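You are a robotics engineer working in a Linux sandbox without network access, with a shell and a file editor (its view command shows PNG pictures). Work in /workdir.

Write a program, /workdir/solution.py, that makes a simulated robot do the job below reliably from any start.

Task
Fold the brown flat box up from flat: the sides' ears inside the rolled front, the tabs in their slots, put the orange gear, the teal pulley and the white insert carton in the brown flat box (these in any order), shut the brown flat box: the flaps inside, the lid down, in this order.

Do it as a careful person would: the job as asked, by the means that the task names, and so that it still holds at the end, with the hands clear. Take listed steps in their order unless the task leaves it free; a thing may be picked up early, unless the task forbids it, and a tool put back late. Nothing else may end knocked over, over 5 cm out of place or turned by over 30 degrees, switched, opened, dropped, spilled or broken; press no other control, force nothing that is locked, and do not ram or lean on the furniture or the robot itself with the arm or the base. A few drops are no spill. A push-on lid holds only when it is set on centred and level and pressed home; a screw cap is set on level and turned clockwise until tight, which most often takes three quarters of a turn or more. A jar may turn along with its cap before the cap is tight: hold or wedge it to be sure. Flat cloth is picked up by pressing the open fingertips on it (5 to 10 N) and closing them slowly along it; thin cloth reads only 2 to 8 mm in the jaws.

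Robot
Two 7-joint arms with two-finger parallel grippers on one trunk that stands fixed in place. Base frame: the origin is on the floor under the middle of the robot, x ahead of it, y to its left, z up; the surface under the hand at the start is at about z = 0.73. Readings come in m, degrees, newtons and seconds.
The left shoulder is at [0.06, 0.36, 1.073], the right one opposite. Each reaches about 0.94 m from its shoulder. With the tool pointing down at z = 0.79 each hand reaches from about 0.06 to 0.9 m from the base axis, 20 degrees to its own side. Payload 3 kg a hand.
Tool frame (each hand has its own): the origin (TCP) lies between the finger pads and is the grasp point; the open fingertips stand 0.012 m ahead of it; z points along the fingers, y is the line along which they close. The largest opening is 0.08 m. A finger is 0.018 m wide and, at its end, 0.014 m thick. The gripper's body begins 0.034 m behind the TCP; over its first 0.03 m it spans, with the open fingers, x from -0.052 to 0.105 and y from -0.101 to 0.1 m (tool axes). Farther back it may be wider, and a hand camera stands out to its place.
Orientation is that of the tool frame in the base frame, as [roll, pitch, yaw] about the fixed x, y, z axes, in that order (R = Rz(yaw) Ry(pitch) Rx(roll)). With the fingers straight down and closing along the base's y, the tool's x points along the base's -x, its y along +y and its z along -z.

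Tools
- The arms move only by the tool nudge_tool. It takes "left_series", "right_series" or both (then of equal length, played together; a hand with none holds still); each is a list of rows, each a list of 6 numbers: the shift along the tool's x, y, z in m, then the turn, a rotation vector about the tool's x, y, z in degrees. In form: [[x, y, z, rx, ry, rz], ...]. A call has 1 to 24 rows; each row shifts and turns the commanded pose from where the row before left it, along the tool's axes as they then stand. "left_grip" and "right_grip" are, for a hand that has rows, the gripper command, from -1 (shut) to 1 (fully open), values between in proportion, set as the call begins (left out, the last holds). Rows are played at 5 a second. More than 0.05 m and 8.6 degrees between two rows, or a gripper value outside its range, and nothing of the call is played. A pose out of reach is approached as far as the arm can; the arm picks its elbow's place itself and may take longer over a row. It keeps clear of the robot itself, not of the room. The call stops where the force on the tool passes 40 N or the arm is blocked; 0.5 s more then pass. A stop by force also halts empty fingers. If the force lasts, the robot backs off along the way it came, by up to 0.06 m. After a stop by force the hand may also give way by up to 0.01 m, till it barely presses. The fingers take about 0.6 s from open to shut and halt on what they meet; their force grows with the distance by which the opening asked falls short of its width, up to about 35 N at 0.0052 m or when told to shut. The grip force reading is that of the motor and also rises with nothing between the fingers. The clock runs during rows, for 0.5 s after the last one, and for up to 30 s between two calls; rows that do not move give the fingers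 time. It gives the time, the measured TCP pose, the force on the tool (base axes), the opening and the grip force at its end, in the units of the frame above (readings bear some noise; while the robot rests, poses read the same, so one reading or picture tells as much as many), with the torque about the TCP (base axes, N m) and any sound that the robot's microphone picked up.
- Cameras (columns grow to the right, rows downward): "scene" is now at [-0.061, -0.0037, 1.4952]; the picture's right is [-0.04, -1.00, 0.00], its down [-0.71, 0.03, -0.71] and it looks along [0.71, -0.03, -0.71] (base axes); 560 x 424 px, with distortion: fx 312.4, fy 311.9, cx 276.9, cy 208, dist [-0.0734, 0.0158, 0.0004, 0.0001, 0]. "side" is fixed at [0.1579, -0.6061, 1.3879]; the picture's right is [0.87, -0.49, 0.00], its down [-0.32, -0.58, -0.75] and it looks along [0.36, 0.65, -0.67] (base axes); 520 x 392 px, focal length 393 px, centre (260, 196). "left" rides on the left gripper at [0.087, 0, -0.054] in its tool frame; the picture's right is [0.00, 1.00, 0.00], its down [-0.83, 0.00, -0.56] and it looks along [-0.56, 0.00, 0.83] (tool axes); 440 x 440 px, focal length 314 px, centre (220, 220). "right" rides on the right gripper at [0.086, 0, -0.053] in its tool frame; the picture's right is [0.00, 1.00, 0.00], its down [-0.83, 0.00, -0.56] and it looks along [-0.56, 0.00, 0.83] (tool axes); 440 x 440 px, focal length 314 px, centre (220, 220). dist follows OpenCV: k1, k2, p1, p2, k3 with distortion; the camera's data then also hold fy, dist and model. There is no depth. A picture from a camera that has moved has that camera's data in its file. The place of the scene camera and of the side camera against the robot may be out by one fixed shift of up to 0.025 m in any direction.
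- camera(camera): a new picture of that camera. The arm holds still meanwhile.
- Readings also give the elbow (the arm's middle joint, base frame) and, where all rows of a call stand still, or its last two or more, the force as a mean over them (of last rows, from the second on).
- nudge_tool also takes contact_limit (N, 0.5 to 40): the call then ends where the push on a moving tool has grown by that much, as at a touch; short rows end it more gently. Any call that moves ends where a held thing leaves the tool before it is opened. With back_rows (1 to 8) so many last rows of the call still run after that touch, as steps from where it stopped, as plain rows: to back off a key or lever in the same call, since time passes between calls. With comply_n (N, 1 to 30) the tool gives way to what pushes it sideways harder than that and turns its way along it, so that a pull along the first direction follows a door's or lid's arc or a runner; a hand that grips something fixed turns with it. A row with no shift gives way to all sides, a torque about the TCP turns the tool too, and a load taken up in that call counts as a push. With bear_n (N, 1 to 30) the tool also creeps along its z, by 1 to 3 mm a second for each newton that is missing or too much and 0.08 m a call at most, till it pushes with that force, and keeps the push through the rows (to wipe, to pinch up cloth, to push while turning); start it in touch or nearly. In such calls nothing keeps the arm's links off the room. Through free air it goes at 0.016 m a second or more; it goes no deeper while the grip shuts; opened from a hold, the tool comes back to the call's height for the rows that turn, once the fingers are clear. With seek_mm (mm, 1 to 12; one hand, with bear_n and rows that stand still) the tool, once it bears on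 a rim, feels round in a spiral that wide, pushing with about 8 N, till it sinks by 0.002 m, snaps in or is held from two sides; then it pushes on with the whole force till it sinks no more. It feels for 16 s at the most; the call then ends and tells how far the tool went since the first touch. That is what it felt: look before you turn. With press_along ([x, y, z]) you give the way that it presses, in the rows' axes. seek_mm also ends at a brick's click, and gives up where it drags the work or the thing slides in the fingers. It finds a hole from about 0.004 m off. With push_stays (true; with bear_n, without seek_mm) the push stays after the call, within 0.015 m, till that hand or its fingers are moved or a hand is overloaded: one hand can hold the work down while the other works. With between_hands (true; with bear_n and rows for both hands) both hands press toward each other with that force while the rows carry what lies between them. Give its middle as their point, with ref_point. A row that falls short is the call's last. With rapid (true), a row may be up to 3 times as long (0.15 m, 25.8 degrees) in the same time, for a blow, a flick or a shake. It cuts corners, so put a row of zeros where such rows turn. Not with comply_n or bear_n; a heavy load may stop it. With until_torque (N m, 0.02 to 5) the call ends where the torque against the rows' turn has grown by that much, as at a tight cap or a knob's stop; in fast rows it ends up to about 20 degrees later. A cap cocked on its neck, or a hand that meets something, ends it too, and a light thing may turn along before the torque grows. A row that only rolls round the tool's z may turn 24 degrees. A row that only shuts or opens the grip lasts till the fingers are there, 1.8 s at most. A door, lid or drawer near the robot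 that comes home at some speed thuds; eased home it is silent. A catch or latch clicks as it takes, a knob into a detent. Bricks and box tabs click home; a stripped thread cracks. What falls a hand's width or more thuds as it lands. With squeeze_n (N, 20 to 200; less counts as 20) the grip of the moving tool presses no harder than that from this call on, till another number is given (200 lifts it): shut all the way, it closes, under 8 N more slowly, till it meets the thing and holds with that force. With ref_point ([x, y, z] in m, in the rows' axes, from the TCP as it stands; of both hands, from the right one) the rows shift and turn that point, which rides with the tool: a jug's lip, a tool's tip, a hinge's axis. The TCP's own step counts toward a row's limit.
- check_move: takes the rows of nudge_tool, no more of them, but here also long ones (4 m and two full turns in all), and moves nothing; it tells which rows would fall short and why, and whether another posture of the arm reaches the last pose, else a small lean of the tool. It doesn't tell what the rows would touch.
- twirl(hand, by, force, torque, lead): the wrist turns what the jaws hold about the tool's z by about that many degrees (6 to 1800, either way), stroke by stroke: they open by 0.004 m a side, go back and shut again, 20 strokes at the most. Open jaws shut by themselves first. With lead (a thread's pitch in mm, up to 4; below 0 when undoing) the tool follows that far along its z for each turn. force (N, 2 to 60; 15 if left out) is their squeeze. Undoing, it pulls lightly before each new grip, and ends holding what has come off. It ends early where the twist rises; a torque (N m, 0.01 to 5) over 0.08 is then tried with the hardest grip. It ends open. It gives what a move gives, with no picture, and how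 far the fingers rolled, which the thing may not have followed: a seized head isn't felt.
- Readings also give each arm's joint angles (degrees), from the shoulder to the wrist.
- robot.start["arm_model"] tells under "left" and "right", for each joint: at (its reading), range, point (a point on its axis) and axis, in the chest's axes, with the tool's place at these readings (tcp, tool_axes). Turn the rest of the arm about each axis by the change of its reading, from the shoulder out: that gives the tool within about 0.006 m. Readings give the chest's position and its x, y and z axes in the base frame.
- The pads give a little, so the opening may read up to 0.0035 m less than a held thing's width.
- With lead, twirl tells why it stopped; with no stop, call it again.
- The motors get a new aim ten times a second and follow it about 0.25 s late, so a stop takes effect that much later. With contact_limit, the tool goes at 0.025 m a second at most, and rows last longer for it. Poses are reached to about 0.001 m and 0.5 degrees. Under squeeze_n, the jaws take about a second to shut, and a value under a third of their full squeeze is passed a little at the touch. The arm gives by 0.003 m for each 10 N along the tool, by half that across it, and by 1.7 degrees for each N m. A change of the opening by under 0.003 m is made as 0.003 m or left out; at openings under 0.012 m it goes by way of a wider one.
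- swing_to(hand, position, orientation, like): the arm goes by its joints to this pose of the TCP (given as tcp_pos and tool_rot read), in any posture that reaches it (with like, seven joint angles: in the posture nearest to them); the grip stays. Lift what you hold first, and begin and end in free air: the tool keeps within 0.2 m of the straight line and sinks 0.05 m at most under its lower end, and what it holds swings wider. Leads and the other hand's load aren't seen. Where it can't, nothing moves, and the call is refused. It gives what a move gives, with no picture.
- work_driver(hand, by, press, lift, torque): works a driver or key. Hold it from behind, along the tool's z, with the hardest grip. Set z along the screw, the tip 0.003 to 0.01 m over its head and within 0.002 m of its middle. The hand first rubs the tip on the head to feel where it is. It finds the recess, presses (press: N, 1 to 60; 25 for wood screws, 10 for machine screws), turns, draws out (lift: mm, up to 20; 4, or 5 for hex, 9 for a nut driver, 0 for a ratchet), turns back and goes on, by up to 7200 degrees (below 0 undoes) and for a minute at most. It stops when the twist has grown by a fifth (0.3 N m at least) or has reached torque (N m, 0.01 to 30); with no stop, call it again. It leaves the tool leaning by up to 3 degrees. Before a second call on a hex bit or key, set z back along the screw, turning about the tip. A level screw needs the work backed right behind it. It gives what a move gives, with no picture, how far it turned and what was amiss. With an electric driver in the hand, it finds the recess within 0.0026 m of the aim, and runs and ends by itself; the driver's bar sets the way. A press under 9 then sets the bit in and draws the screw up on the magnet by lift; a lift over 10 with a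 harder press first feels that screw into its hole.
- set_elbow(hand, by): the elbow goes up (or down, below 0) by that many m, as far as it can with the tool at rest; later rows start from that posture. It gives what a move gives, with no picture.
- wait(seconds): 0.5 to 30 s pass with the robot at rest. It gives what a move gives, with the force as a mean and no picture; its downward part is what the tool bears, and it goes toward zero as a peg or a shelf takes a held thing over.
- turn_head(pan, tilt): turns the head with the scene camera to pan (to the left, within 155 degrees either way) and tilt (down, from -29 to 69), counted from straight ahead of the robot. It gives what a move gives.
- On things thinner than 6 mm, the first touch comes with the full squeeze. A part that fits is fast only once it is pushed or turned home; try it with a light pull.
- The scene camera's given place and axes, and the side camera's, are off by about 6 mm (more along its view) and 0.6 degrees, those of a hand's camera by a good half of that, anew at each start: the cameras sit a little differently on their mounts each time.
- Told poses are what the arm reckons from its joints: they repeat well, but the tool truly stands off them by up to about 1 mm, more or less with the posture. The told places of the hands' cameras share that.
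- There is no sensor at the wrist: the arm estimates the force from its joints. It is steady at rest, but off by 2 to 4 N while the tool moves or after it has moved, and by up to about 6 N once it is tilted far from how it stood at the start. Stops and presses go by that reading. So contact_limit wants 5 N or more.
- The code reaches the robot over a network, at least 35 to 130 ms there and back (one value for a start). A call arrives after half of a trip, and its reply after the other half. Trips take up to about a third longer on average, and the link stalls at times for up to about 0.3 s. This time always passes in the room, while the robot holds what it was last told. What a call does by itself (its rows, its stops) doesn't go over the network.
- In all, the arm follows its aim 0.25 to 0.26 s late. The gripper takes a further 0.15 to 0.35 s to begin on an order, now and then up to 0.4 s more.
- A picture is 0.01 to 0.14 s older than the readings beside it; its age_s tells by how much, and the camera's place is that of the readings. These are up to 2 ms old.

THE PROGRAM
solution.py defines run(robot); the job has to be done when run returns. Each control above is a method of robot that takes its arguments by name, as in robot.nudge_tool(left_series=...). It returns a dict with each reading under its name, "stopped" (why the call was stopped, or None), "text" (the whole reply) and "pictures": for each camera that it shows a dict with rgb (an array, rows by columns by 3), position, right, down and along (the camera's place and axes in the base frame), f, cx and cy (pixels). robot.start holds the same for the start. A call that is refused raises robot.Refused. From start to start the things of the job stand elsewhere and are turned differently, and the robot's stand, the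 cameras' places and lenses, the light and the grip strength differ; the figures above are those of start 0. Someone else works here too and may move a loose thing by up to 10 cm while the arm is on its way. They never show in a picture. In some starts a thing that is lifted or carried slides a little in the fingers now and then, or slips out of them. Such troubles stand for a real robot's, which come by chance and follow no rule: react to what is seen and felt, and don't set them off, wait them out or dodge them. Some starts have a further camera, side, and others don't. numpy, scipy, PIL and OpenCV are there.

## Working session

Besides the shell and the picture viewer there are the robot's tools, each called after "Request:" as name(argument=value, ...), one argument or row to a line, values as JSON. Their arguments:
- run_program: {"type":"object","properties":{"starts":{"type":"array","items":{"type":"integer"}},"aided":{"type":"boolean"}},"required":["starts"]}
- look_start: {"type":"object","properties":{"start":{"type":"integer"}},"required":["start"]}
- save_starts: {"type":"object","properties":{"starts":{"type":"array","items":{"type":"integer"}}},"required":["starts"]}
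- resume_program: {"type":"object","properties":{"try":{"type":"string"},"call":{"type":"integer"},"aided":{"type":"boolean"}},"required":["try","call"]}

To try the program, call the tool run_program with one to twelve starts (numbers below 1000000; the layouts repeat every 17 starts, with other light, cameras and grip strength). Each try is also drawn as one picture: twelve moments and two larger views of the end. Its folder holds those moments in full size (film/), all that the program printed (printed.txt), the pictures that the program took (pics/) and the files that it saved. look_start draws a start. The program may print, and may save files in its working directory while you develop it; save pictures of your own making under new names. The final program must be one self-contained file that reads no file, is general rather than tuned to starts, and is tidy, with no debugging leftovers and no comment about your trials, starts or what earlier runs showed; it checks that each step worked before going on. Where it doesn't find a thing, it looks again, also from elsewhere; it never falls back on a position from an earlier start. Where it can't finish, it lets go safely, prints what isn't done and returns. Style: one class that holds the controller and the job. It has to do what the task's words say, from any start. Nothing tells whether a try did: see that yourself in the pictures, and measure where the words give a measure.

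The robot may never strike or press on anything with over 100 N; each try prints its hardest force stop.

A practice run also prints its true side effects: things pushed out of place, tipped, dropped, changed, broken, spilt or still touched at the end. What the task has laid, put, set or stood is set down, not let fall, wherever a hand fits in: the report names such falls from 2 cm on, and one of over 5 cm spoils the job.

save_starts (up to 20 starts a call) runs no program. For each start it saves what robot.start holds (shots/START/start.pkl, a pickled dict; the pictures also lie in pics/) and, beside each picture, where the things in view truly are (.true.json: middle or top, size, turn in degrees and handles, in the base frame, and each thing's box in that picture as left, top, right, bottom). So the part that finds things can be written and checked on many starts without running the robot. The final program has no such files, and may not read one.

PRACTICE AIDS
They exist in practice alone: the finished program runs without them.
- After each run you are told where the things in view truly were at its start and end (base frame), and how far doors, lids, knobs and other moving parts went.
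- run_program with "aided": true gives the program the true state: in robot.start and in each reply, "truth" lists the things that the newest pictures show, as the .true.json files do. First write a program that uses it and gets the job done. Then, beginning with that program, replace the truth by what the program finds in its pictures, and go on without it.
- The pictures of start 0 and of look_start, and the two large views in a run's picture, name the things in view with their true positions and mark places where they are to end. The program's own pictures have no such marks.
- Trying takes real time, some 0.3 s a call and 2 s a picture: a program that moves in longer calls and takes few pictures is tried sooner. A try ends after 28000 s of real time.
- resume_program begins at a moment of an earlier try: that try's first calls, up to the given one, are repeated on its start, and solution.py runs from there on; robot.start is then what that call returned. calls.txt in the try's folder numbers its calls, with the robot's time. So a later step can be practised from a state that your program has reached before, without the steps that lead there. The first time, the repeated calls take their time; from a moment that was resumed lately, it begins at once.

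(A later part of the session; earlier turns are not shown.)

View /workdir/v/scenes0.png

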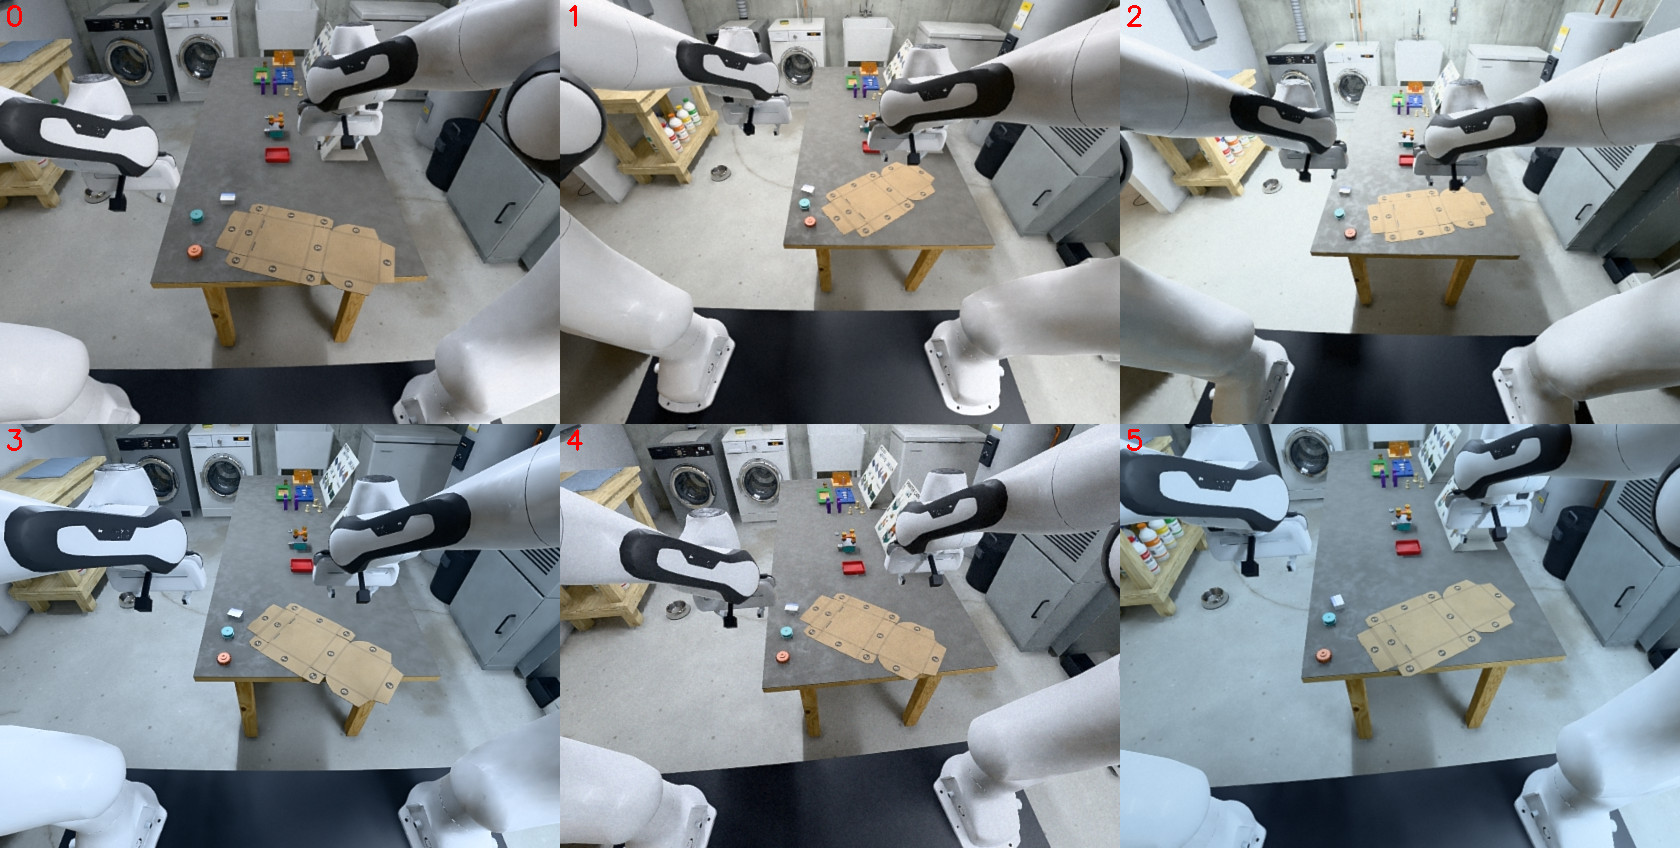

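View /workdir/v/scenes1.png

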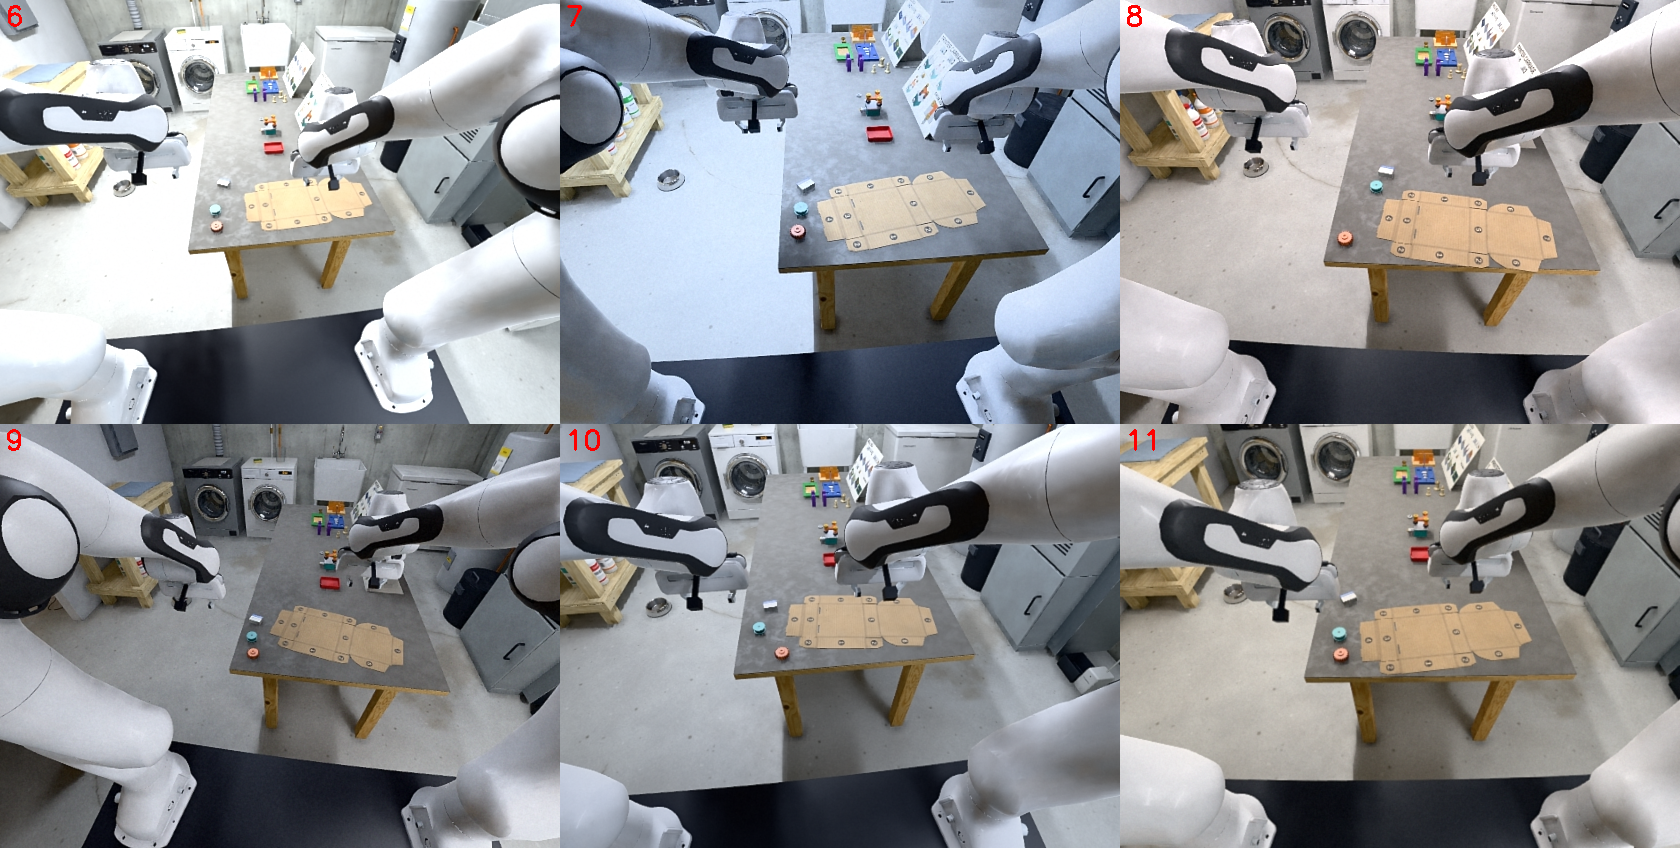

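View /workdir/v/scenes2.png

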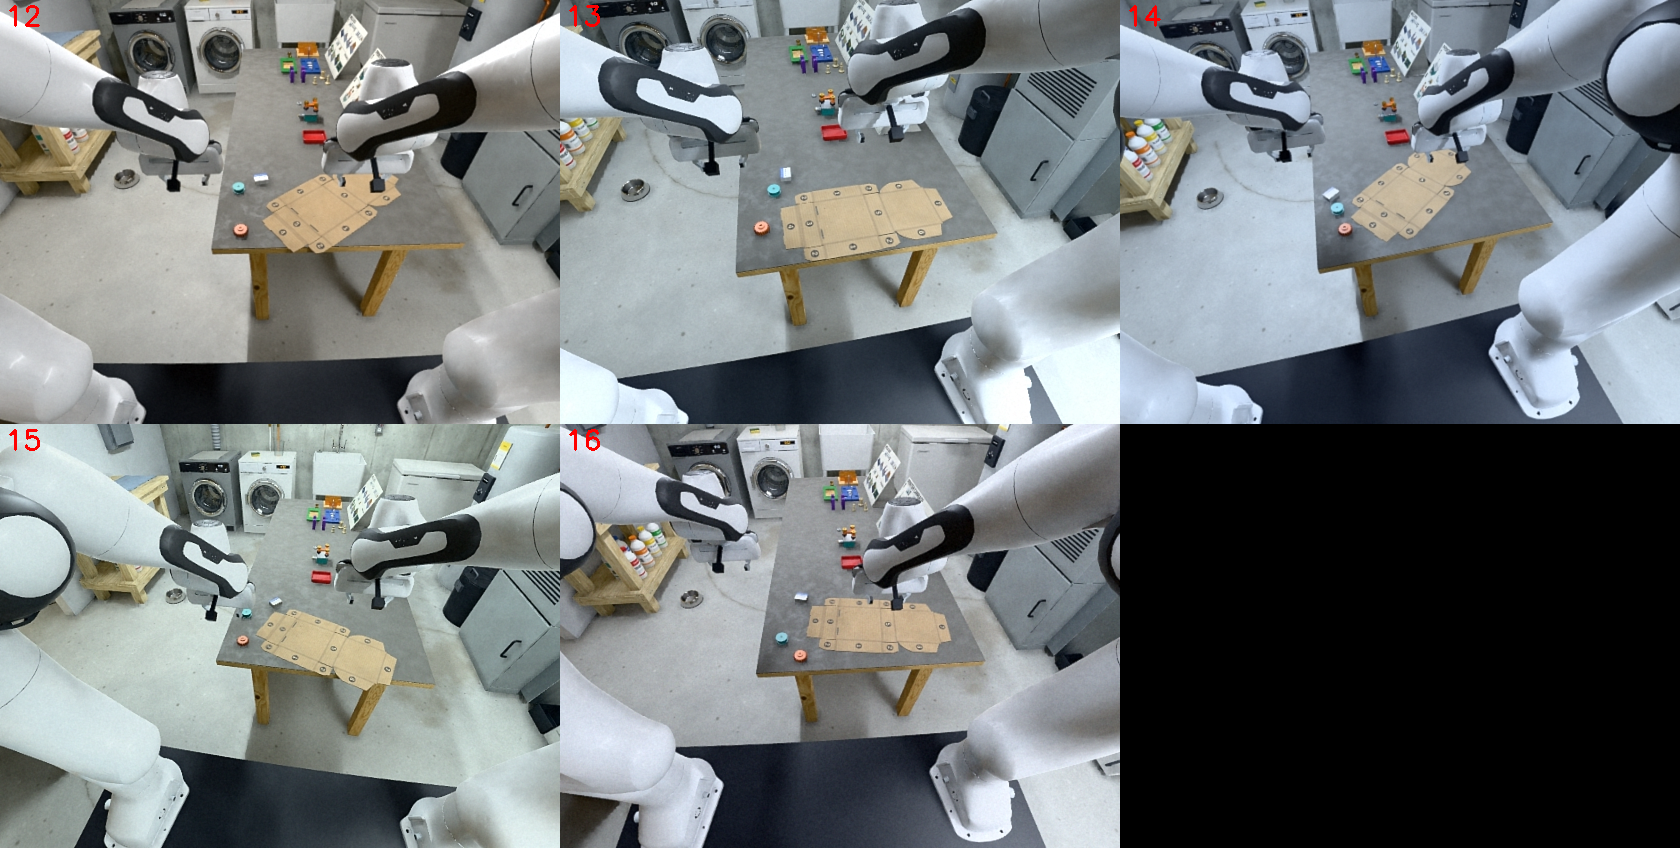

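```bash
mkdir -p /workdir/dev; cd /workdir; cat > dev/base.py <<'EOF'
import numpy as np, cv2, json, pickle, time
from scipy.spatial.transform import Rotation as Rot

def rz(a): return Rot.from_euler('z', a, degrees=True).as_matrix()
def ry(a): return Rot.from_euler('y', a, degrees=True).as_matrix()
def rx(a): return Rot.from_euler('x', a, degrees=True).as_matrix()
DOWN = np.diag([-1., 1., -1.])

class Base:
    def __init__(s, robot):
        s.r = robot
        s.last = robot.start
        s.cmd = {h: s.meas(h) for h in ('left', 'right')}
    def meas(s, h):
        return (np.array(s.last[h + '_tcp_pos'], float), Rot.from_euler('xyz', s.last[h + '_tool_rot'], degrees=True).as_matrix())
    def truth(s):
        return {t['name'].replace('brown flat box ', ''): t for t in s.last.get('truth', [])}
    def rows(s, start, poses):
        out = []
        p, R = start
        for q, Q in poses:
            out.append(list(R.T @ (q - p)) + list(Rot.from_matrix(R.T @ Q).as_rotvec(degrees=True)))
            p, R = q, Q
        return out
    def go(s, grip=None, step=0.045, ang=8.0, **kw):
        tg = {h: kw.pop(h) for h in ('left', 'right') if h in kw}
        n = 1
        for h, (q, Q) in tg.items():
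            p, R = s.cmd[h]
            n = max(n, int(np.ceil(np.linalg.norm(q - p) / step)), int(np.ceil(np.degrees(Rot.from_matrix(R.T @ Q).magnitude()) / ang)))
        paths = {}
        for h, (q, Q) in tg.items():
            p, R = s.cmd[h]
            v = Rot.from_matrix(R.T @ Q).as_rotvec()
            paths[h] = [(p + (q - p) * k / n, R @ Rot.from_rotvec(v * k / n).as_matrix()) for k in range(1, n + 1)]
        for i in range(0, n, 24):
            a = dict(kw)
            for h in paths:
                a[h + '_series'] = s.rows(s.cmd[h], paths[h][i:i + 24])
                if grip and h in grip: a[h + '_grip'] = grip[h]
            s.last = s.r.nudge_tool(**a)
            for h in paths:
                s.cmd[h] = paths[h][i:i + 24][-1]
            if s.last['stopped']:
                print('STOP', s.last['stopped'])
                for h in paths: s.cmd[h] = s.meas(h)
                break
        return s.last
EOF
cat > dev/exp1.py <<'EOF'
def run(robot):
    b = Base(robot)
    T = b.truth()
    print(list(robot.start.keys()))
    c = np.array(T['brown flat box']['centre']); yaw = T['brown flat box']['yaw'] - 180
    Rb = rz(yaw)
    # camera straight down
    Rt = Rb @ DOWN @ ry(34.3)
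    r = b.go(left=(np.array([0.5,0.4,1.0]), DOWN), grip={'left':-1})
    print(r['text']); print(r.keys(), r['pictures'].keys())
    for k,(u,v,h) in enumerate([(0,0,0.3),(0,-0.2,0.3),(0.0,0.10,0.2),(0.09,0.09,0.17),(-0.09,0.09,0.17),(0.09,-0.09,0.17),(0.08,-0.22,0.17),(0.0,-0.3,0.2)]):
        cam = c + Rb @ np.array([u, v, h])
        r = b.go(right=(cam - Rt @ np.array([0.086, 0, -0.053]), Rt), grip={'right':1})
        print(k, r['right_tcp_pos'], np.round(b.cmd['right'][0],4), r['right_tool_rot'], r['right_joint angles'], r['right_wrist_force'])
        p = robot.camera(camera='right')
        if k==0: print(p['text'], p.keys())
    r = b.go(right=(np.array([0.5,-0.25,0.9]), rz(-20)@DOWN), grip={'right':-1})
    r = robot.wait(seconds=1)
    print(r['text'])
    robot.camera(camera='right');robot.camera(camera='side');robot.camera(camera='scene')
EOF
cat dev/base.py dev/exp1.py > solution.py
```

```text
(no output)
```

Request:
run_program(
  starts=[11],
  aided=true,
)

```text
start 11: the program ran to its end; ended at 20 s after 22 calls; force stops 0; side effects: none; picture: runs/002_start11/film.png
truly, at the start (base frame, m): brown flat box middle [0.605, -0.07, 0.731], turned -174.0 degrees; orange gear middle [0.524, 0.178, 0.741], turned 11.0 degrees; brown flat box inside top [0.605, -0.072, 0.733], turned -174.0 degrees; teal pulley middle [0.607, 0.193, 0.74], turned 3.0 degrees; white insert carton middle [0.776, 0.18, 0.74], turned -62.0 degrees; brown flat box back wall middle [0.617, -0.182, 0.731], turned to -0.0 degrees (shut 90.0, open 0.0); brown flat box right back ear middle [0.506, -0.194, 0.731], turned to 0.0 degrees (shut 90.0, open 0.0); brown flat box right side middle [0.493, -0.083, 0.731], turned to 0.0 degrees (shut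 90.0, open 0.0); brown flat box lid middle [0.629, -0.288, 0.731], turned to 0.0 degrees (shut 90.0, open 0.0); brown flat box right lid wing middle [0.528, -0.303, 0.731], turned to 0.0 degrees (shut 90.0, open 0.0); brown flat box left back ear middle [0.729, -0.169, 0.731], turned to 0.0 degrees (shut 90.0, open 0.0); brown flat box left side middle [0.716, -0.058, 0.731], turned to 0.0 degrees (shut 90.0, open 0.0); brown flat box left lid wing middle [0.731, -0.28, 0.731], turned to 0.0 degrees (shut 90.0, open 0.0); brown flat box front wall middle [0.593, 0.041, 0.731], turned to -0.0 degrees (shut 90.0, open 0.0); brown flat box inner wall middle [0.586, 0.098, 0.731], turned to -0.0 degrees (shut 90.0, open 0.0); brown flat box right front ear middle [0.481, 0.029, 0.731], turned to -0.0 degrees (shut 90.0, open 0.0)
truly, at the end (base frame, m): brown flat box middle [0.605, -0.07, 0.731], turned -174.0 degrees; orange gear middle [0.524, 0.178, 0.741], turned 11.0 degrees; brown flat box inside top [0.605, -0.072, 0.733], turned -174.0 degrees; teal pulley middle [0.607, 0.193, 0.74], turned 3.0 degrees; white insert carton middle [0.776, 0.18, 0.74], turned -62.0 degrees; brown flat box right back ear middle [0.506, -0.194, 0.731], turned to 0.0 degrees (shut 90.0, open 0.0); brown flat box right lid wing middle [0.528, -0.303, 0.731], turned to 0.0 degrees (shut 90.0, open 0.0); brown flat box right side middle [0.493, -0.083, 0.731], turned to 0.0 degrees (shut 90.0, open 0.0); brown flat box lid middle [0.629, -0.288, 0.731], turned to 0.0 degrees (shut 90.0, open 0.0); brown flat box back wall middle [0.617, -0.182, 0.731], turned to -0.0 degrees (shut 90.0, open 0.0); brown flat box lid flap middle [0.64, -0.39, 0.731], turned to 0.0 degrees (shut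 90.0, open 0.0); brown flat box right front ear middle [0.481, 0.029, 0.731], turned to -0.0 degrees (shut 90.0, open 0.0); brown flat box left lid wing middle [0.731, -0.28, 0.731], turned to 0.0 degrees (shut 90.0, open 0.0); brown flat box left back ear middle [0.729, -0.169, 0.731], turned to 0.0 degrees (shut 90.0, open 0.0); brown flat box front wall middle [0.593, 0.041, 0.731], turned to -0.0 degrees (shut 90.0, open 0.0); brown flat box inner wall middle [0.586, 0.098, 0.731], turned to -0.0 degrees (shut 90.0, open 0.0)
truly, parts that move: brown flat box back wall turns from 90 (shut) to 0 (open) degrees: -0 at the start, -0 to -0 on the way, -0 at the end; brown flat box right back ear turns from 90 (shut) to 0 (open) degrees: 0 at the start, 0 to 0 on the way, 0 at the end; brown flat box right side turns from 90 (shut) to 0 (open) degrees: 0 at the start, 0 to 0 on the way, 0 at the end; brown flat box lid turns from 90 (shut) to 0 (open) degrees: 0 at the start, 0 to 0 on the way, 0 at the end; brown flat box right lid wing turns from 90 (shut) to 0 (open) degrees: 0 at the start, 0 to 0 on the way, 0 at the end; brown flat box left back ear turns from 90 (shut) to 0 (open) degrees: 0 at the start, 0 to 0 on the way, 0 at the end; brown flat box left side turns from 90 (shut) to 0 (open) degrees: 0 at the start, 0 to 0 on the way, 0 at the end; brown flat box left lid wing turns from 90 (shut) to 0 (open) degrees: 0 at the start, 0 to 0 on the way, 0 at the end
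[0.0, 1.0, 0.0], [0.0, 0.0, 1.0]]
head pan, tilt: [-0.3, 47.8]
dict_keys(['stopped', 'text', 'time', 'left_tcp_pos', 'left_tool_rot', 'left_wrist_force', 'left_ft_torque', 'left_grip_width', 'left_grip_force', 'left_joint angles', 'left_elbow', 'right_tcp_pos', 'right_tool_rot', 'right_wrist_force', 'right_ft_torque', 'right_grip_width', 'right_grip_force', 'right_joint angles', 'right_elbow', "left joints allow a turn about the tool's z of", 'chest position', 'chest axes', 'head pan, tilt', 'truth', 'pictures']) dict_keys([])
0 [0.6458, -0.0663, 0.9386] [ 0.646  -0.0657  0.9388] [-179.6, -34.1, -174.0] [19.0, 52.6, 7.9, 56.2, 4.4, 103.9, 19.4] [0.4, -0.5, -0.8]
taken dict_keys(['stopped', 'text', 'taken', 'truth', 'pictures'])
1 [0.6667, -0.2656, 0.9388] [ 0.6669 -0.2646  0.9388] [-179.9, -34.0, -173.9] [6.5, 42.6, 2.8, 72.8, -0.3, 98.6, 3.1] [-0.6, 0.5, -0.5]
2 [0.6353, 0.0191, 0.844] [0.6355 0.0338 0.8388] [-179.5, -34.1, -174.1] [26.0, 75.6, 10.7, 28.7, 3.4, 107.3, 25.7] [0.4, -0.6, -0.3]
3 [0.6363, 0.0182, 0.8435] [0.7261 0.0332 0.8088] [-179.7, -34.0, -174.0] [25.9, 76.4, 11.2, 27.4, 3.0, 107.7, 25.7] [-0.8, -0.1, -0.5]
4 [0.4566, -0.0009, 0.843] [0.547  0.0144 0.8088] [-179.7, -34.0, -174.1] [21.7, 34.1, 16.6, 105.8, 8.3, 70.9, 27.2] [1.1, -0.3, -0.5]
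5 [0.6543, -0.1605, 0.8436] [ 0.7449 -0.1458  0.8088] [-179.9, -34.2, -173.9] [11.3, 52.5, 7.9, 70.5, 0.3, 90.9, 11.8] [-1.1, -0.2, -1.2]
6 [0.6578, -0.2919, 0.8445] [ 0.7485 -0.2761  0.8088] [-179.9, -34.1, -174.0] [3.3, 47.1, 4.2, 79.6, -2.5, 87.6, 2.0] [-0.1, 0.0, -1.3]
7 [0.5877, -0.3784, 0.8737] [ 0.6773 -0.3641  0.8388] [-179.7, -34.2, -174.0] [-2.0, 31.5, 1.7, 102.1, -4.7, 80.5, -4.2] [-0.8, -0.6, -0.5]
time: 19.4
left_tcp_pos: [0.5008, 0.3986, 1.0]
left_tool_rot: [-180.0, -0.1, 179.9]
left_wrist_force: [-0.3, -0.1, -0.9]
left_mean force: [-0.31, -0.13, -0.84]
left_ft_torque: [-0.06, 0.17, -0.07]
left_grip_width: 0.0
left_grip_force: 29.3
left_joint angles: [0.3, -12.6, -5.3, 143.9, -1.5, 48.6, -4.0]
left_elbow: [0.0721, 0.3681, 1.3989]
right_tcp_pos: [0.4102, -0.2639, 0.934]
right_tool_rot: [-179.8, 0.2, 159.9]
right_wrist_force: [-1.1, 0.1, -0.3]
right_mean force: [-1.12, 0.12, -0.26]
right_ft_torque: [0.19, 0.0, -0.1]
right_grip_width: 0.0
right_grip_force: 26.1
right_joint angles: [6.0, -18.6, 10.3, 161.5, 5.0, 37.0, 31.9]
right_elbow: [0.0352, -0.3482, 1.3982]
chest position: [-0.0001, 0.0, 1.0729]
chest axes: [[1.0, 0.0, 0.0], [0.0, 1.0, 0.0], [0.0, 0.0, 1.0]]
head pan, tilt: [-0.3, 47.8]
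```

```bash
cd /workdir; ls -R runs/002_start11 | head -80; cat runs/002_start11/calls.txt | cut -c1-200; head -c 1800 runs/002_start11/printed.txt
```

```text
runs/002_start11:
calls.txt
film
film.png
pics
printed.txt
solution.py

runs/002_start11/film:
00_0s.png
01_0s.png
02_6s.png
03_6s.png
04_11s.png
05_11s.png
06_16s.png
07_16s.png
08_20s.png
09_20s.png
10_20s.png
11_20s.png

runs/002_start11/pics:
000_left.json
000_left.png
000_right.json
000_right.png
000_scene.json
000_scene.png
000_side.json
000_side.png
003_right.json
003_right.png
006_right.json
006_right.png
008_right.json
008_right.png
010_right.json
010_right.png
013_right.json
013_right.png
015_right.json
015_right.png
017_right.json
017_right.png
020_right.json
020_right.png
023_right.json
023_right.png
024_side.json
024_side.png
025_scene.json
025_scene.png
1 2.1 s nudge_tool
2 3.9 s nudge_tool
3 4.0 s camera
4 5.5 s nudge_tool
5 5.6 s camera
6 7.9 s nudge_tool
7 7.9 s camera
8 8.7 s nudge_tool
9 8.8 s camera
10 10.7 s nudge_tool
11 10.8 s camera
12 12.6 s nudge_tool
13 12.6 s camera
14 13.8 s nudge_tool
15 13.9 s camera
16 15.8 s nudge_tool
17 15.9 s camera
18 17.8 s nudge_tool
19 19.4 s wait
20 19.5 s camera
21 19.5 s camera
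22 19.6 s camera
['stopped', 'text', 'time', 'left_tcp_pos', 'left_tool_rot', 'left_wrist_force', 'left_ft_torque', 'left_grip_width', 'left_grip_force', 'left_joint angles', 'left_elbow', 'right_tcp_pos', 'right_tool_rot', 'right_wrist_force', 'right_ft_torque', 'right_grip_width', 'right_grip_force', 'right_joint angles', 'right_elbow', 'chest position', 'chest axes', 'head pan, tilt', 'truth', 'pictures', 'arm_model']
time: 2.1
left_tcp_pos: [0.5006, 0.3987, 0.9999]
left_tool_rot: [-180.0, -0.1, 179.9]
left_wrist_force: [0.1, 1.1, 0.0]
left_ft_torque: [-0.13, 0.17, 0.04]
left_grip_width: 0.0
left_grip_force: 28.8
left_joint angles: [0.3, -12.6, -5.3, 144.0, -1.5, 48.6, -4.0]
left_elbow: [0.071, 0.3679, 1.3989]
right_tcp_pos: [0.5816, -0.1702, 0.9619]
right_tool_rot: [180.0, 0.0, -180.0]
right_wrist_force: [-0.9, 1.1, 1.1]
right_ft_torque: [-0.15, 0.03, -0.04]
right_grip_width: 0.08
right_grip_force: 0.0
right_joint angles: [16.1, 9.0, 4.0, 124.3, -0.9, 46.7, 20.6]
right_elbow: [0.184, -0.318, 1.3719]
left joints allow a turn about the tool's z of: [210.0, -130.0]
chest position: [-0.0001, 0.0, 1.0729]
chest axes: [[1.0, 0.0, 0.0], [0.0, 1.0, 0.0], [0.0, 0.0, 1.0]]
head pan, tilt: [-0.3, 47.8]
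dict_keys(['stopped', 'text', 'time', 'left_tcp_pos', 'left_tool_rot', 'left_wrist_force', 'left_ft_torque', 'left_grip_width', 'left_grip_force', 'left_joint angles', 'left_elbow', 'right_tcp_pos', 'right_tool_rot', 'right_wrist_force', 'right_ft_torque', 'right_grip_width', 'right_grip_force', 'right_joint angles', 'right_elbow', "left joints allow a turn about the tool's z of", 'chest position', 'chest axes', 'head pan, tilt', 'truth', 'pictures']) dict_keys([])
0 [0.6458, -0.0663, 0.9386] [ 0.646  -0.0657  0.9388] [-179.6, -34.1, -174.0] [19.0, 52.6, 7.9, 56.2, 4.4, 103.9, 19.4] [0.4, -0.5, 
```

View /workdir/runs/002_start11/film.png

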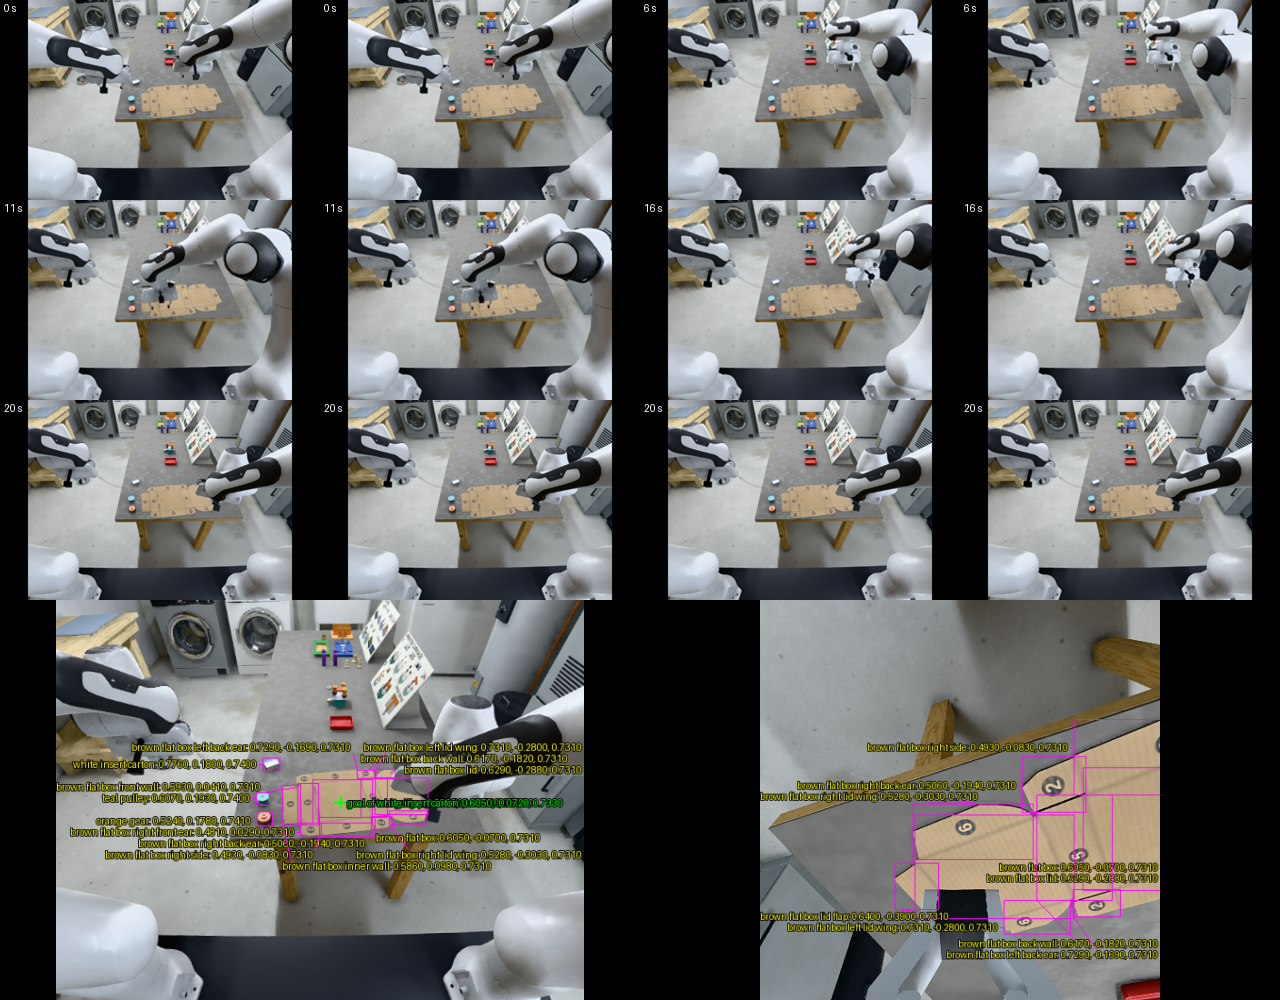

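```bash
cd /workdir; cat > dev/viz.py <<'EOF'
import numpy as np, cv2, json, glob
from scipy.spatial.transform import Rotation as Rot
def rz(a): return Rot.from_euler('z', a, degrees=True).as_matrix()
def load(path):
    d=json.load(open(path.replace('.png','.json'))); d['rgb']=cv2.imread(path)[:,:,::-1].copy(); return d
def project(c,P):
    d=P-np.array(c['position'])
    z=d@np.array(c['along']); x=d@np.array(c['right'])/z; y=d@np.array(c['down'])/z
    if 'dist' in c:
        k1,k2,p1,p2,k3=c['dist']; r=x*x+y*y; g=1+k1*r+k2*r*r+k3*r**3
        x,y=x*g+2*p1*x*y+p2*(r+2*x*x), y*g+p1*(r+2*y*y)+2*p2*x*y
    u=c['cx']+c['f']*x; v=c['cy']+c.get('fy',c['f'])*y
    return np.stack([np.where(z>0,u,-1e4),v],-1)
def ortho(c,org,yaw,ur,vr,res,z=0.733,grid=0.01):
    # picture: up=+u, left=+v
    us=np.arange(ur[1],ur[0],-res); vs=np.arange(vr[1],vr[0],-res)
    U,V=np.meshgrid(us,vs,indexing='ij')
    P=np.stack([U,V,0*U],-1)@rz(yaw).T+np.array([org[0],org[1],z])
    m=project(c,P).astype(np.float32)-0.5
    im=cv2.remap(c['rgb'],m[...,0],m[...,1],cv2.INTER_CUBIC)[:,:,::-1].copy()
    if grid:
        for u in np.arange(np.ceil(ur[0]/grid)*grid,ur[1],grid):
            r=int(round((ur[1]-u)/res))
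            if int(round(u/grid))%2==0: cv2.putText(im,'%d'%round(u*1000),(0,r+4),0,0.4,(0,255,255),1)
            for v in np.arange(np.ceil(vr[0]/grid)*grid,vr[1],grid):
                q=int(round((vr[1]-v)/res)); cv2.circle(im,(q,r),1 if int(round(u/grid))%5==0 and int(round(v/grid))%5==0 else 0,(255,0,0),-1)
        for v in np.arange(np.ceil(vr[0]/grid)*grid,vr[1],grid):
            if int(round(v/grid))%2==0: cv2.putText(im,'%d'%round(v*1000),(int((vr[1]-v)/res)-12,12),0,0.4,(0,255,255),1)
    return im
EOF
python3 -c "
import sys; sys.path.insert(0,'dev')
from viz import *
R='runs/002_start11/pics/'
a=ortho(load(R+'008_right.png'),(0.605,-0.07),6.2,(-0.155,0.155),(-0.03,0.22),0.00033)
b=ortho(load(R+'017_right.png'),(0.605,-0.07),6.2,(-0.155,0.155),(-0.36,-0.06),0.00033)
cv2.imwrite('v/o.png',np.hstack([a,b]))
cv2.imwrite('v/o2.png',np.vstack([np.hstack([cv2.imread(R+f'{k:03d}_right.png') for k in r]) for r in [(3,8,13),(15,20,23)]]))
"
```

```text
(no output)
```

View /workdir/v/o.png

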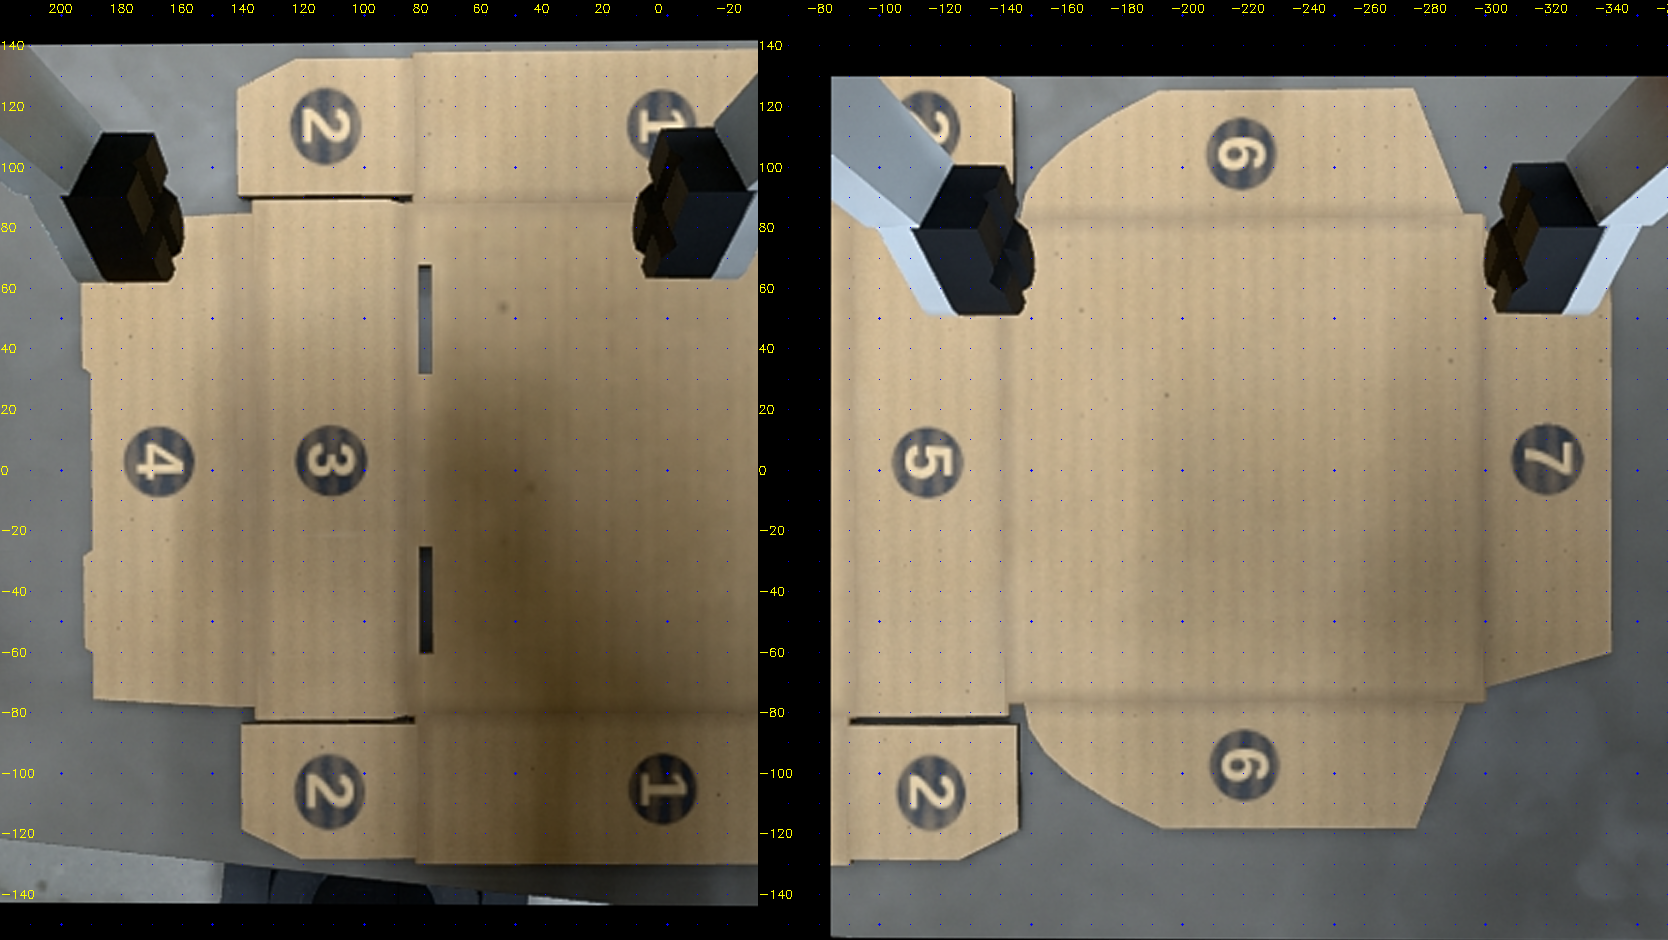

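View /workdir/v/o2.png

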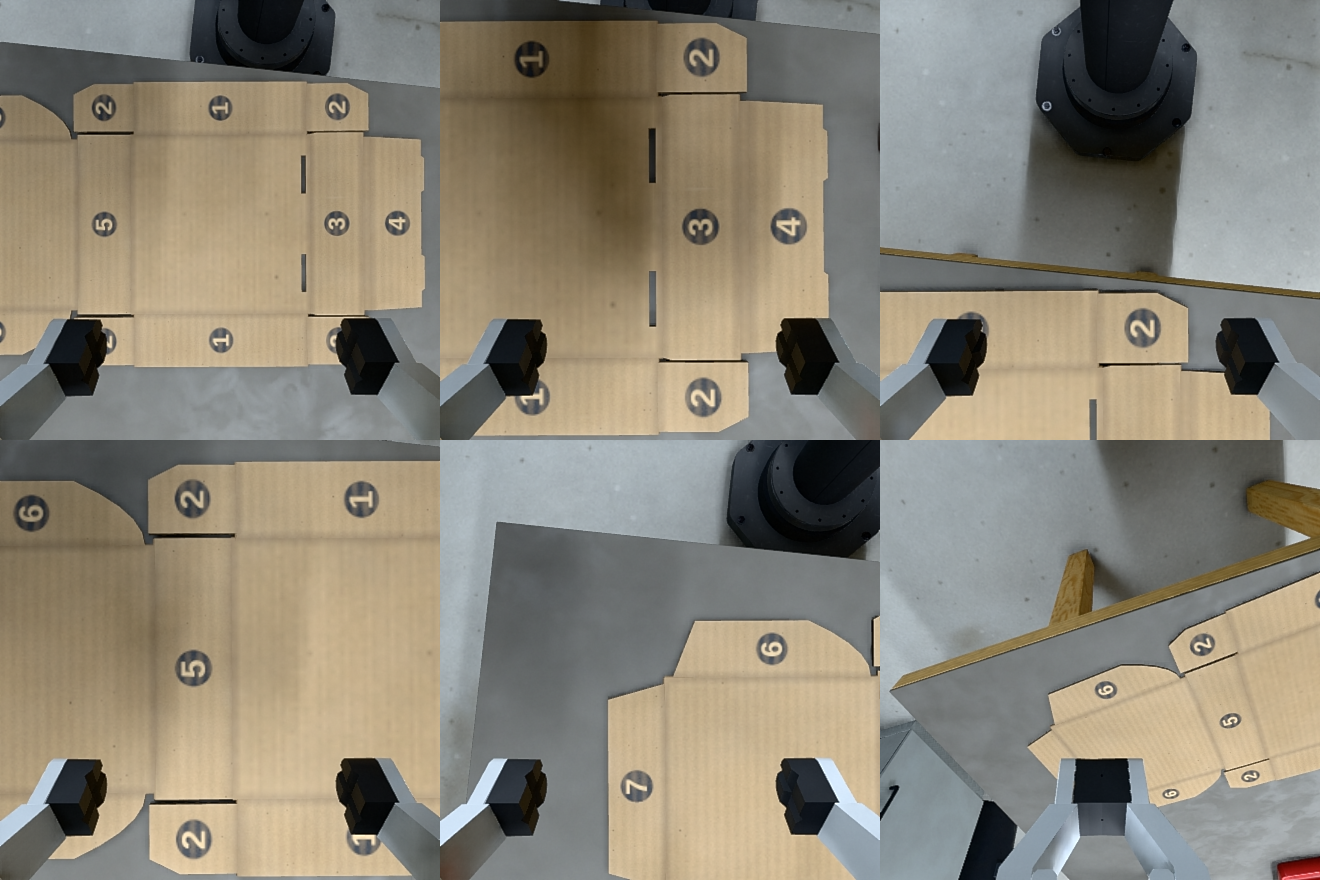

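```bash
cd /workdir; cat > dev/geo.py <<'EOF'
import json,numpy as np,collections
acc=collections.defaultdict(list)
for s in range(17):
    T={}
    for c in ['scene','left','right','side']:
        d=json.load(open(f'shots/{s}/pics/000_{c}.true.json'))
        for x in d['things']: T[x['name'].replace('brown flat box ','')]=x
    c=np.array(T['brown flat box']['centre'])
    far=T.get('lid',T.get('back wall'))
    d=c-np.array(far['centre'])
    if 'inner wall' in T: d=np.array(T['inner wall']['centre'])-np.array(far['centre'])
    v=d/np.linalg.norm(d); u=np.array([v[1],-v[0],0]); R=np.array([u,v,[0,0,1]])
    for n,x in T.items():
        if 'pivot' in x:
            acc[n].append(np.r_[R@(np.array(x['centre'])-c),R@(np.array(x['pivot'])-c),R@np.array(x['axis'])/1000, R@(np.array(x.get('handles',[c])[0])-c)])
    acc['inside'].append(np.r_[R@(np.array(T['inside']['top'])-c),np.zeros(9)])
np.set_printoptions(precision=1,suppress=True,linewidth=200)
for n,a in acc.items(): print('%-16s'%n,len(a),np.mean(a,0)*1000)
EOF
python3 dev/geo.py; which mujoco gcc g++ ffmpeg; python3 -c "import mujoco" ; python3 -c "import matplotlib; print(matplotlib.__version__)"; python3 --version
```

```text
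left back ear    12 [ 111.9 -111.9    0.   112.7  -83.3    0.    -1.    -0.     0.   101.7 -133.7    0. ]
back wall        17 [  -0.  -112.5    0.     0.   -86.6    0.    -1.    -0.     0.     0.     0.     0. ]
left lid wing    8 [ 101.8 -222.4    0.    82.  -219.3    0.     0.    -1.     0.   117.  -234.4    0. ]
left side        14 [112.   -0.    0.   86.5  -0.2   0.    0.   -1.    0.    0.    0.    0. ]
right front ear  15 [-112.   112.4    0.  -112.8   83.1    0.     1.    -0.     0.  -107.8  135.     0. ]
lid              16 [  -0.1 -219.3    0.    -0.1 -137.8    0.    -1.    -0.     0.     0.     0.     0. ]
inner wall       15 [ -0.1 169.4   0.   -0.  144.1   0.    1.    0.    0.   -0.1 186.7   0. ]
wall top         12 [ -0.  141.    0.   -0.  137.6   0.    1.    0.    0.    0.    0.    0. ]
right back ear   17 [-112.  -111.8    0.  -112.8  -83.3    0.    -1.    -0.     0.  -107.8 -133.7    0. ]
front wall       15 [  0.  112.2   0.   -0.1  86.5   0.    1.    0.    0.    0.    0.    0. ]
right lid wing   16 [-101.9 -222.6    0.   -82.  -219.4    0.    -0.     1.     0.  -117.  -234.6    0. ]
inside           17 [-0.1 -1.9  2.   0.   0.   0.   0.   0.   0.   0.   0.   0. ]
right side       16 [-112.3   -0.2    0.   -86.5   -0.2    0.    -0.     1.     0.     0.     0.     0. ]
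left front ear   6 [112.  112.3   0.  112.6  83.1   0.    1.    0.    0.  101.8 135.2   0. ]
lid flap         6 [   0.1 -321.5    0.     0.2 -300.8    0.    -1.    -0.     0.     0.3 -335.8    0. ]
Python 3.13.15which: no mujoco in (/usr/local/sbin:/usr/local/bin:/usr/sbin:/usr/bin:/sbin:/bin)
which: no gcc in (/usr/local/sbin:/usr/local/bin:/usr/sbin:/usr/bin:/sbin:/bin)
which: no g++ in (/usr/local/sbin:/usr/local/bin:/usr/sbin:/usr/bin:/sbin:/bin)
which: no ffmpeg in (/usr/local/sbin:/usr/local/bin:/usr/sbin:/usr/bin:/sbin:/bin)
Traceback (most recent call last):
  File "<string>", line 1, in <module>
    import matplotlib; print(matplotlib.__version__)
    ^^^^^^^^^^^^^^^^^
ModuleNotFoundError: No module named 'matplotlib'
```

```bash
cd /workdir
cat > dev/exp2.py <<'EOF'
def run(robot):
    b = Base(robot)
    np.set_printoptions(precision=4, suppress=True, linewidth=200)
    h='right'
    spot=np.array([0.50,-0.25,0.73])
    T = b.truth()
    c = np.array(T['brown flat box']['centre']); print(c)
    b.go(left=(np.array([0.5,0.4,1.0]), DOWN), grip={'left':-1})
    spot=np.array([0.53,-0.36,0.73])
    def touch(R, clear, label):
        tip=np.array([0,0,0.012])
        b.go(right=(spot+[0,0,clear+0.02]-R@tip,R))
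        b.go(right=(spot+[0,0,clear]-R@tip,R))
        f0=np.array(b.last['right_wrist_force'])
        r=b.go(right=(spot+[0,0,-0.01]-R@tip,R),contact_limit=5,step=0.005)
        p,Q=b.meas(h)
        d=Q.T@np.array([0,0,-1.])
        print(label,'d',d,'support %.2f'%((p[2]-0.73)*1000),'F',np.array(r['right_wrist_force'])-f0,'T',r['right_ft_torque'],r['right_grip_width'])
        return r
    b.go(right=(spot+[0,0,0.1],DOWN),grip={'right':-1})
    r=touch(DOWN,0.01,'flat')
    print(r['text'][:300])
    for k in range(4):
        r=robot.nudge_tool(right_series=[[0,0,0.001,0,0,0]]); print('push',r['right_tcp_pos'],r['right_wrist_force'],r['time'])
    r=robot.wait(seconds=2); print('wait',r['right_tcp_pos'],r['right_wrist_force'])
    r=robot.nudge_tool(right_series=[[0,0,0.0,0,0,0]]*2); print('zero',r['right_tcp_pos'],r['right_wrist_force'])
    r=robot.nudge_tool(left_series=[[0,0,0.01,0,0,0]]*2); print('left moves',r['right_tcp_pos'],r['right_wrist_force'])
    r=robot.nudge_tool(right_series=[[0,0,-0.02,0,0,0]]); print('up',r['right_tcp_pos'],r['right_wrist_force'])
    b.last=r; b.cmd[h]=b.meas(h)
    for a in [5,10,20,30,45,55,62,70]:
        touch(DOWN@ry(-a) if False else rx(a)@rz(-90)@DOWN,0.012+(0.02 if a>50 else 0),'lean along -x(tool) %d'%a)
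        b.go(right=(b.cmd[h][0]+[0,0,0.03],b.cmd[h][1]))
    b.go(right=(spot+[0,0,0.1],DOWN))
    for a in [5,10,15,20,25,30,40]:
        touch(rx(a)@DOWN,0.012+(0.04 if a>20 else 0),'lean along y %d'%a)
        b.go(right=(b.cmd[h][0]+[0,0,0.03],b.cmd[h][1]))
    b.go(right=(spot+[0,0,0.1],rz(90)@DOWN))
    for a in [10,25,30,35,40]:
        touch(rx(a)@rz(90)@DOWN,0.012+(0.04 if a>20 else 0),'lean to camera %d'%a)
        b.go(right=(b.cmd[h][0]+[0,0,0.03],b.cmd[h][1]))
EOF
cat dev/base.py dev/exp2.py > solution.py
```

```text
(no output)
```

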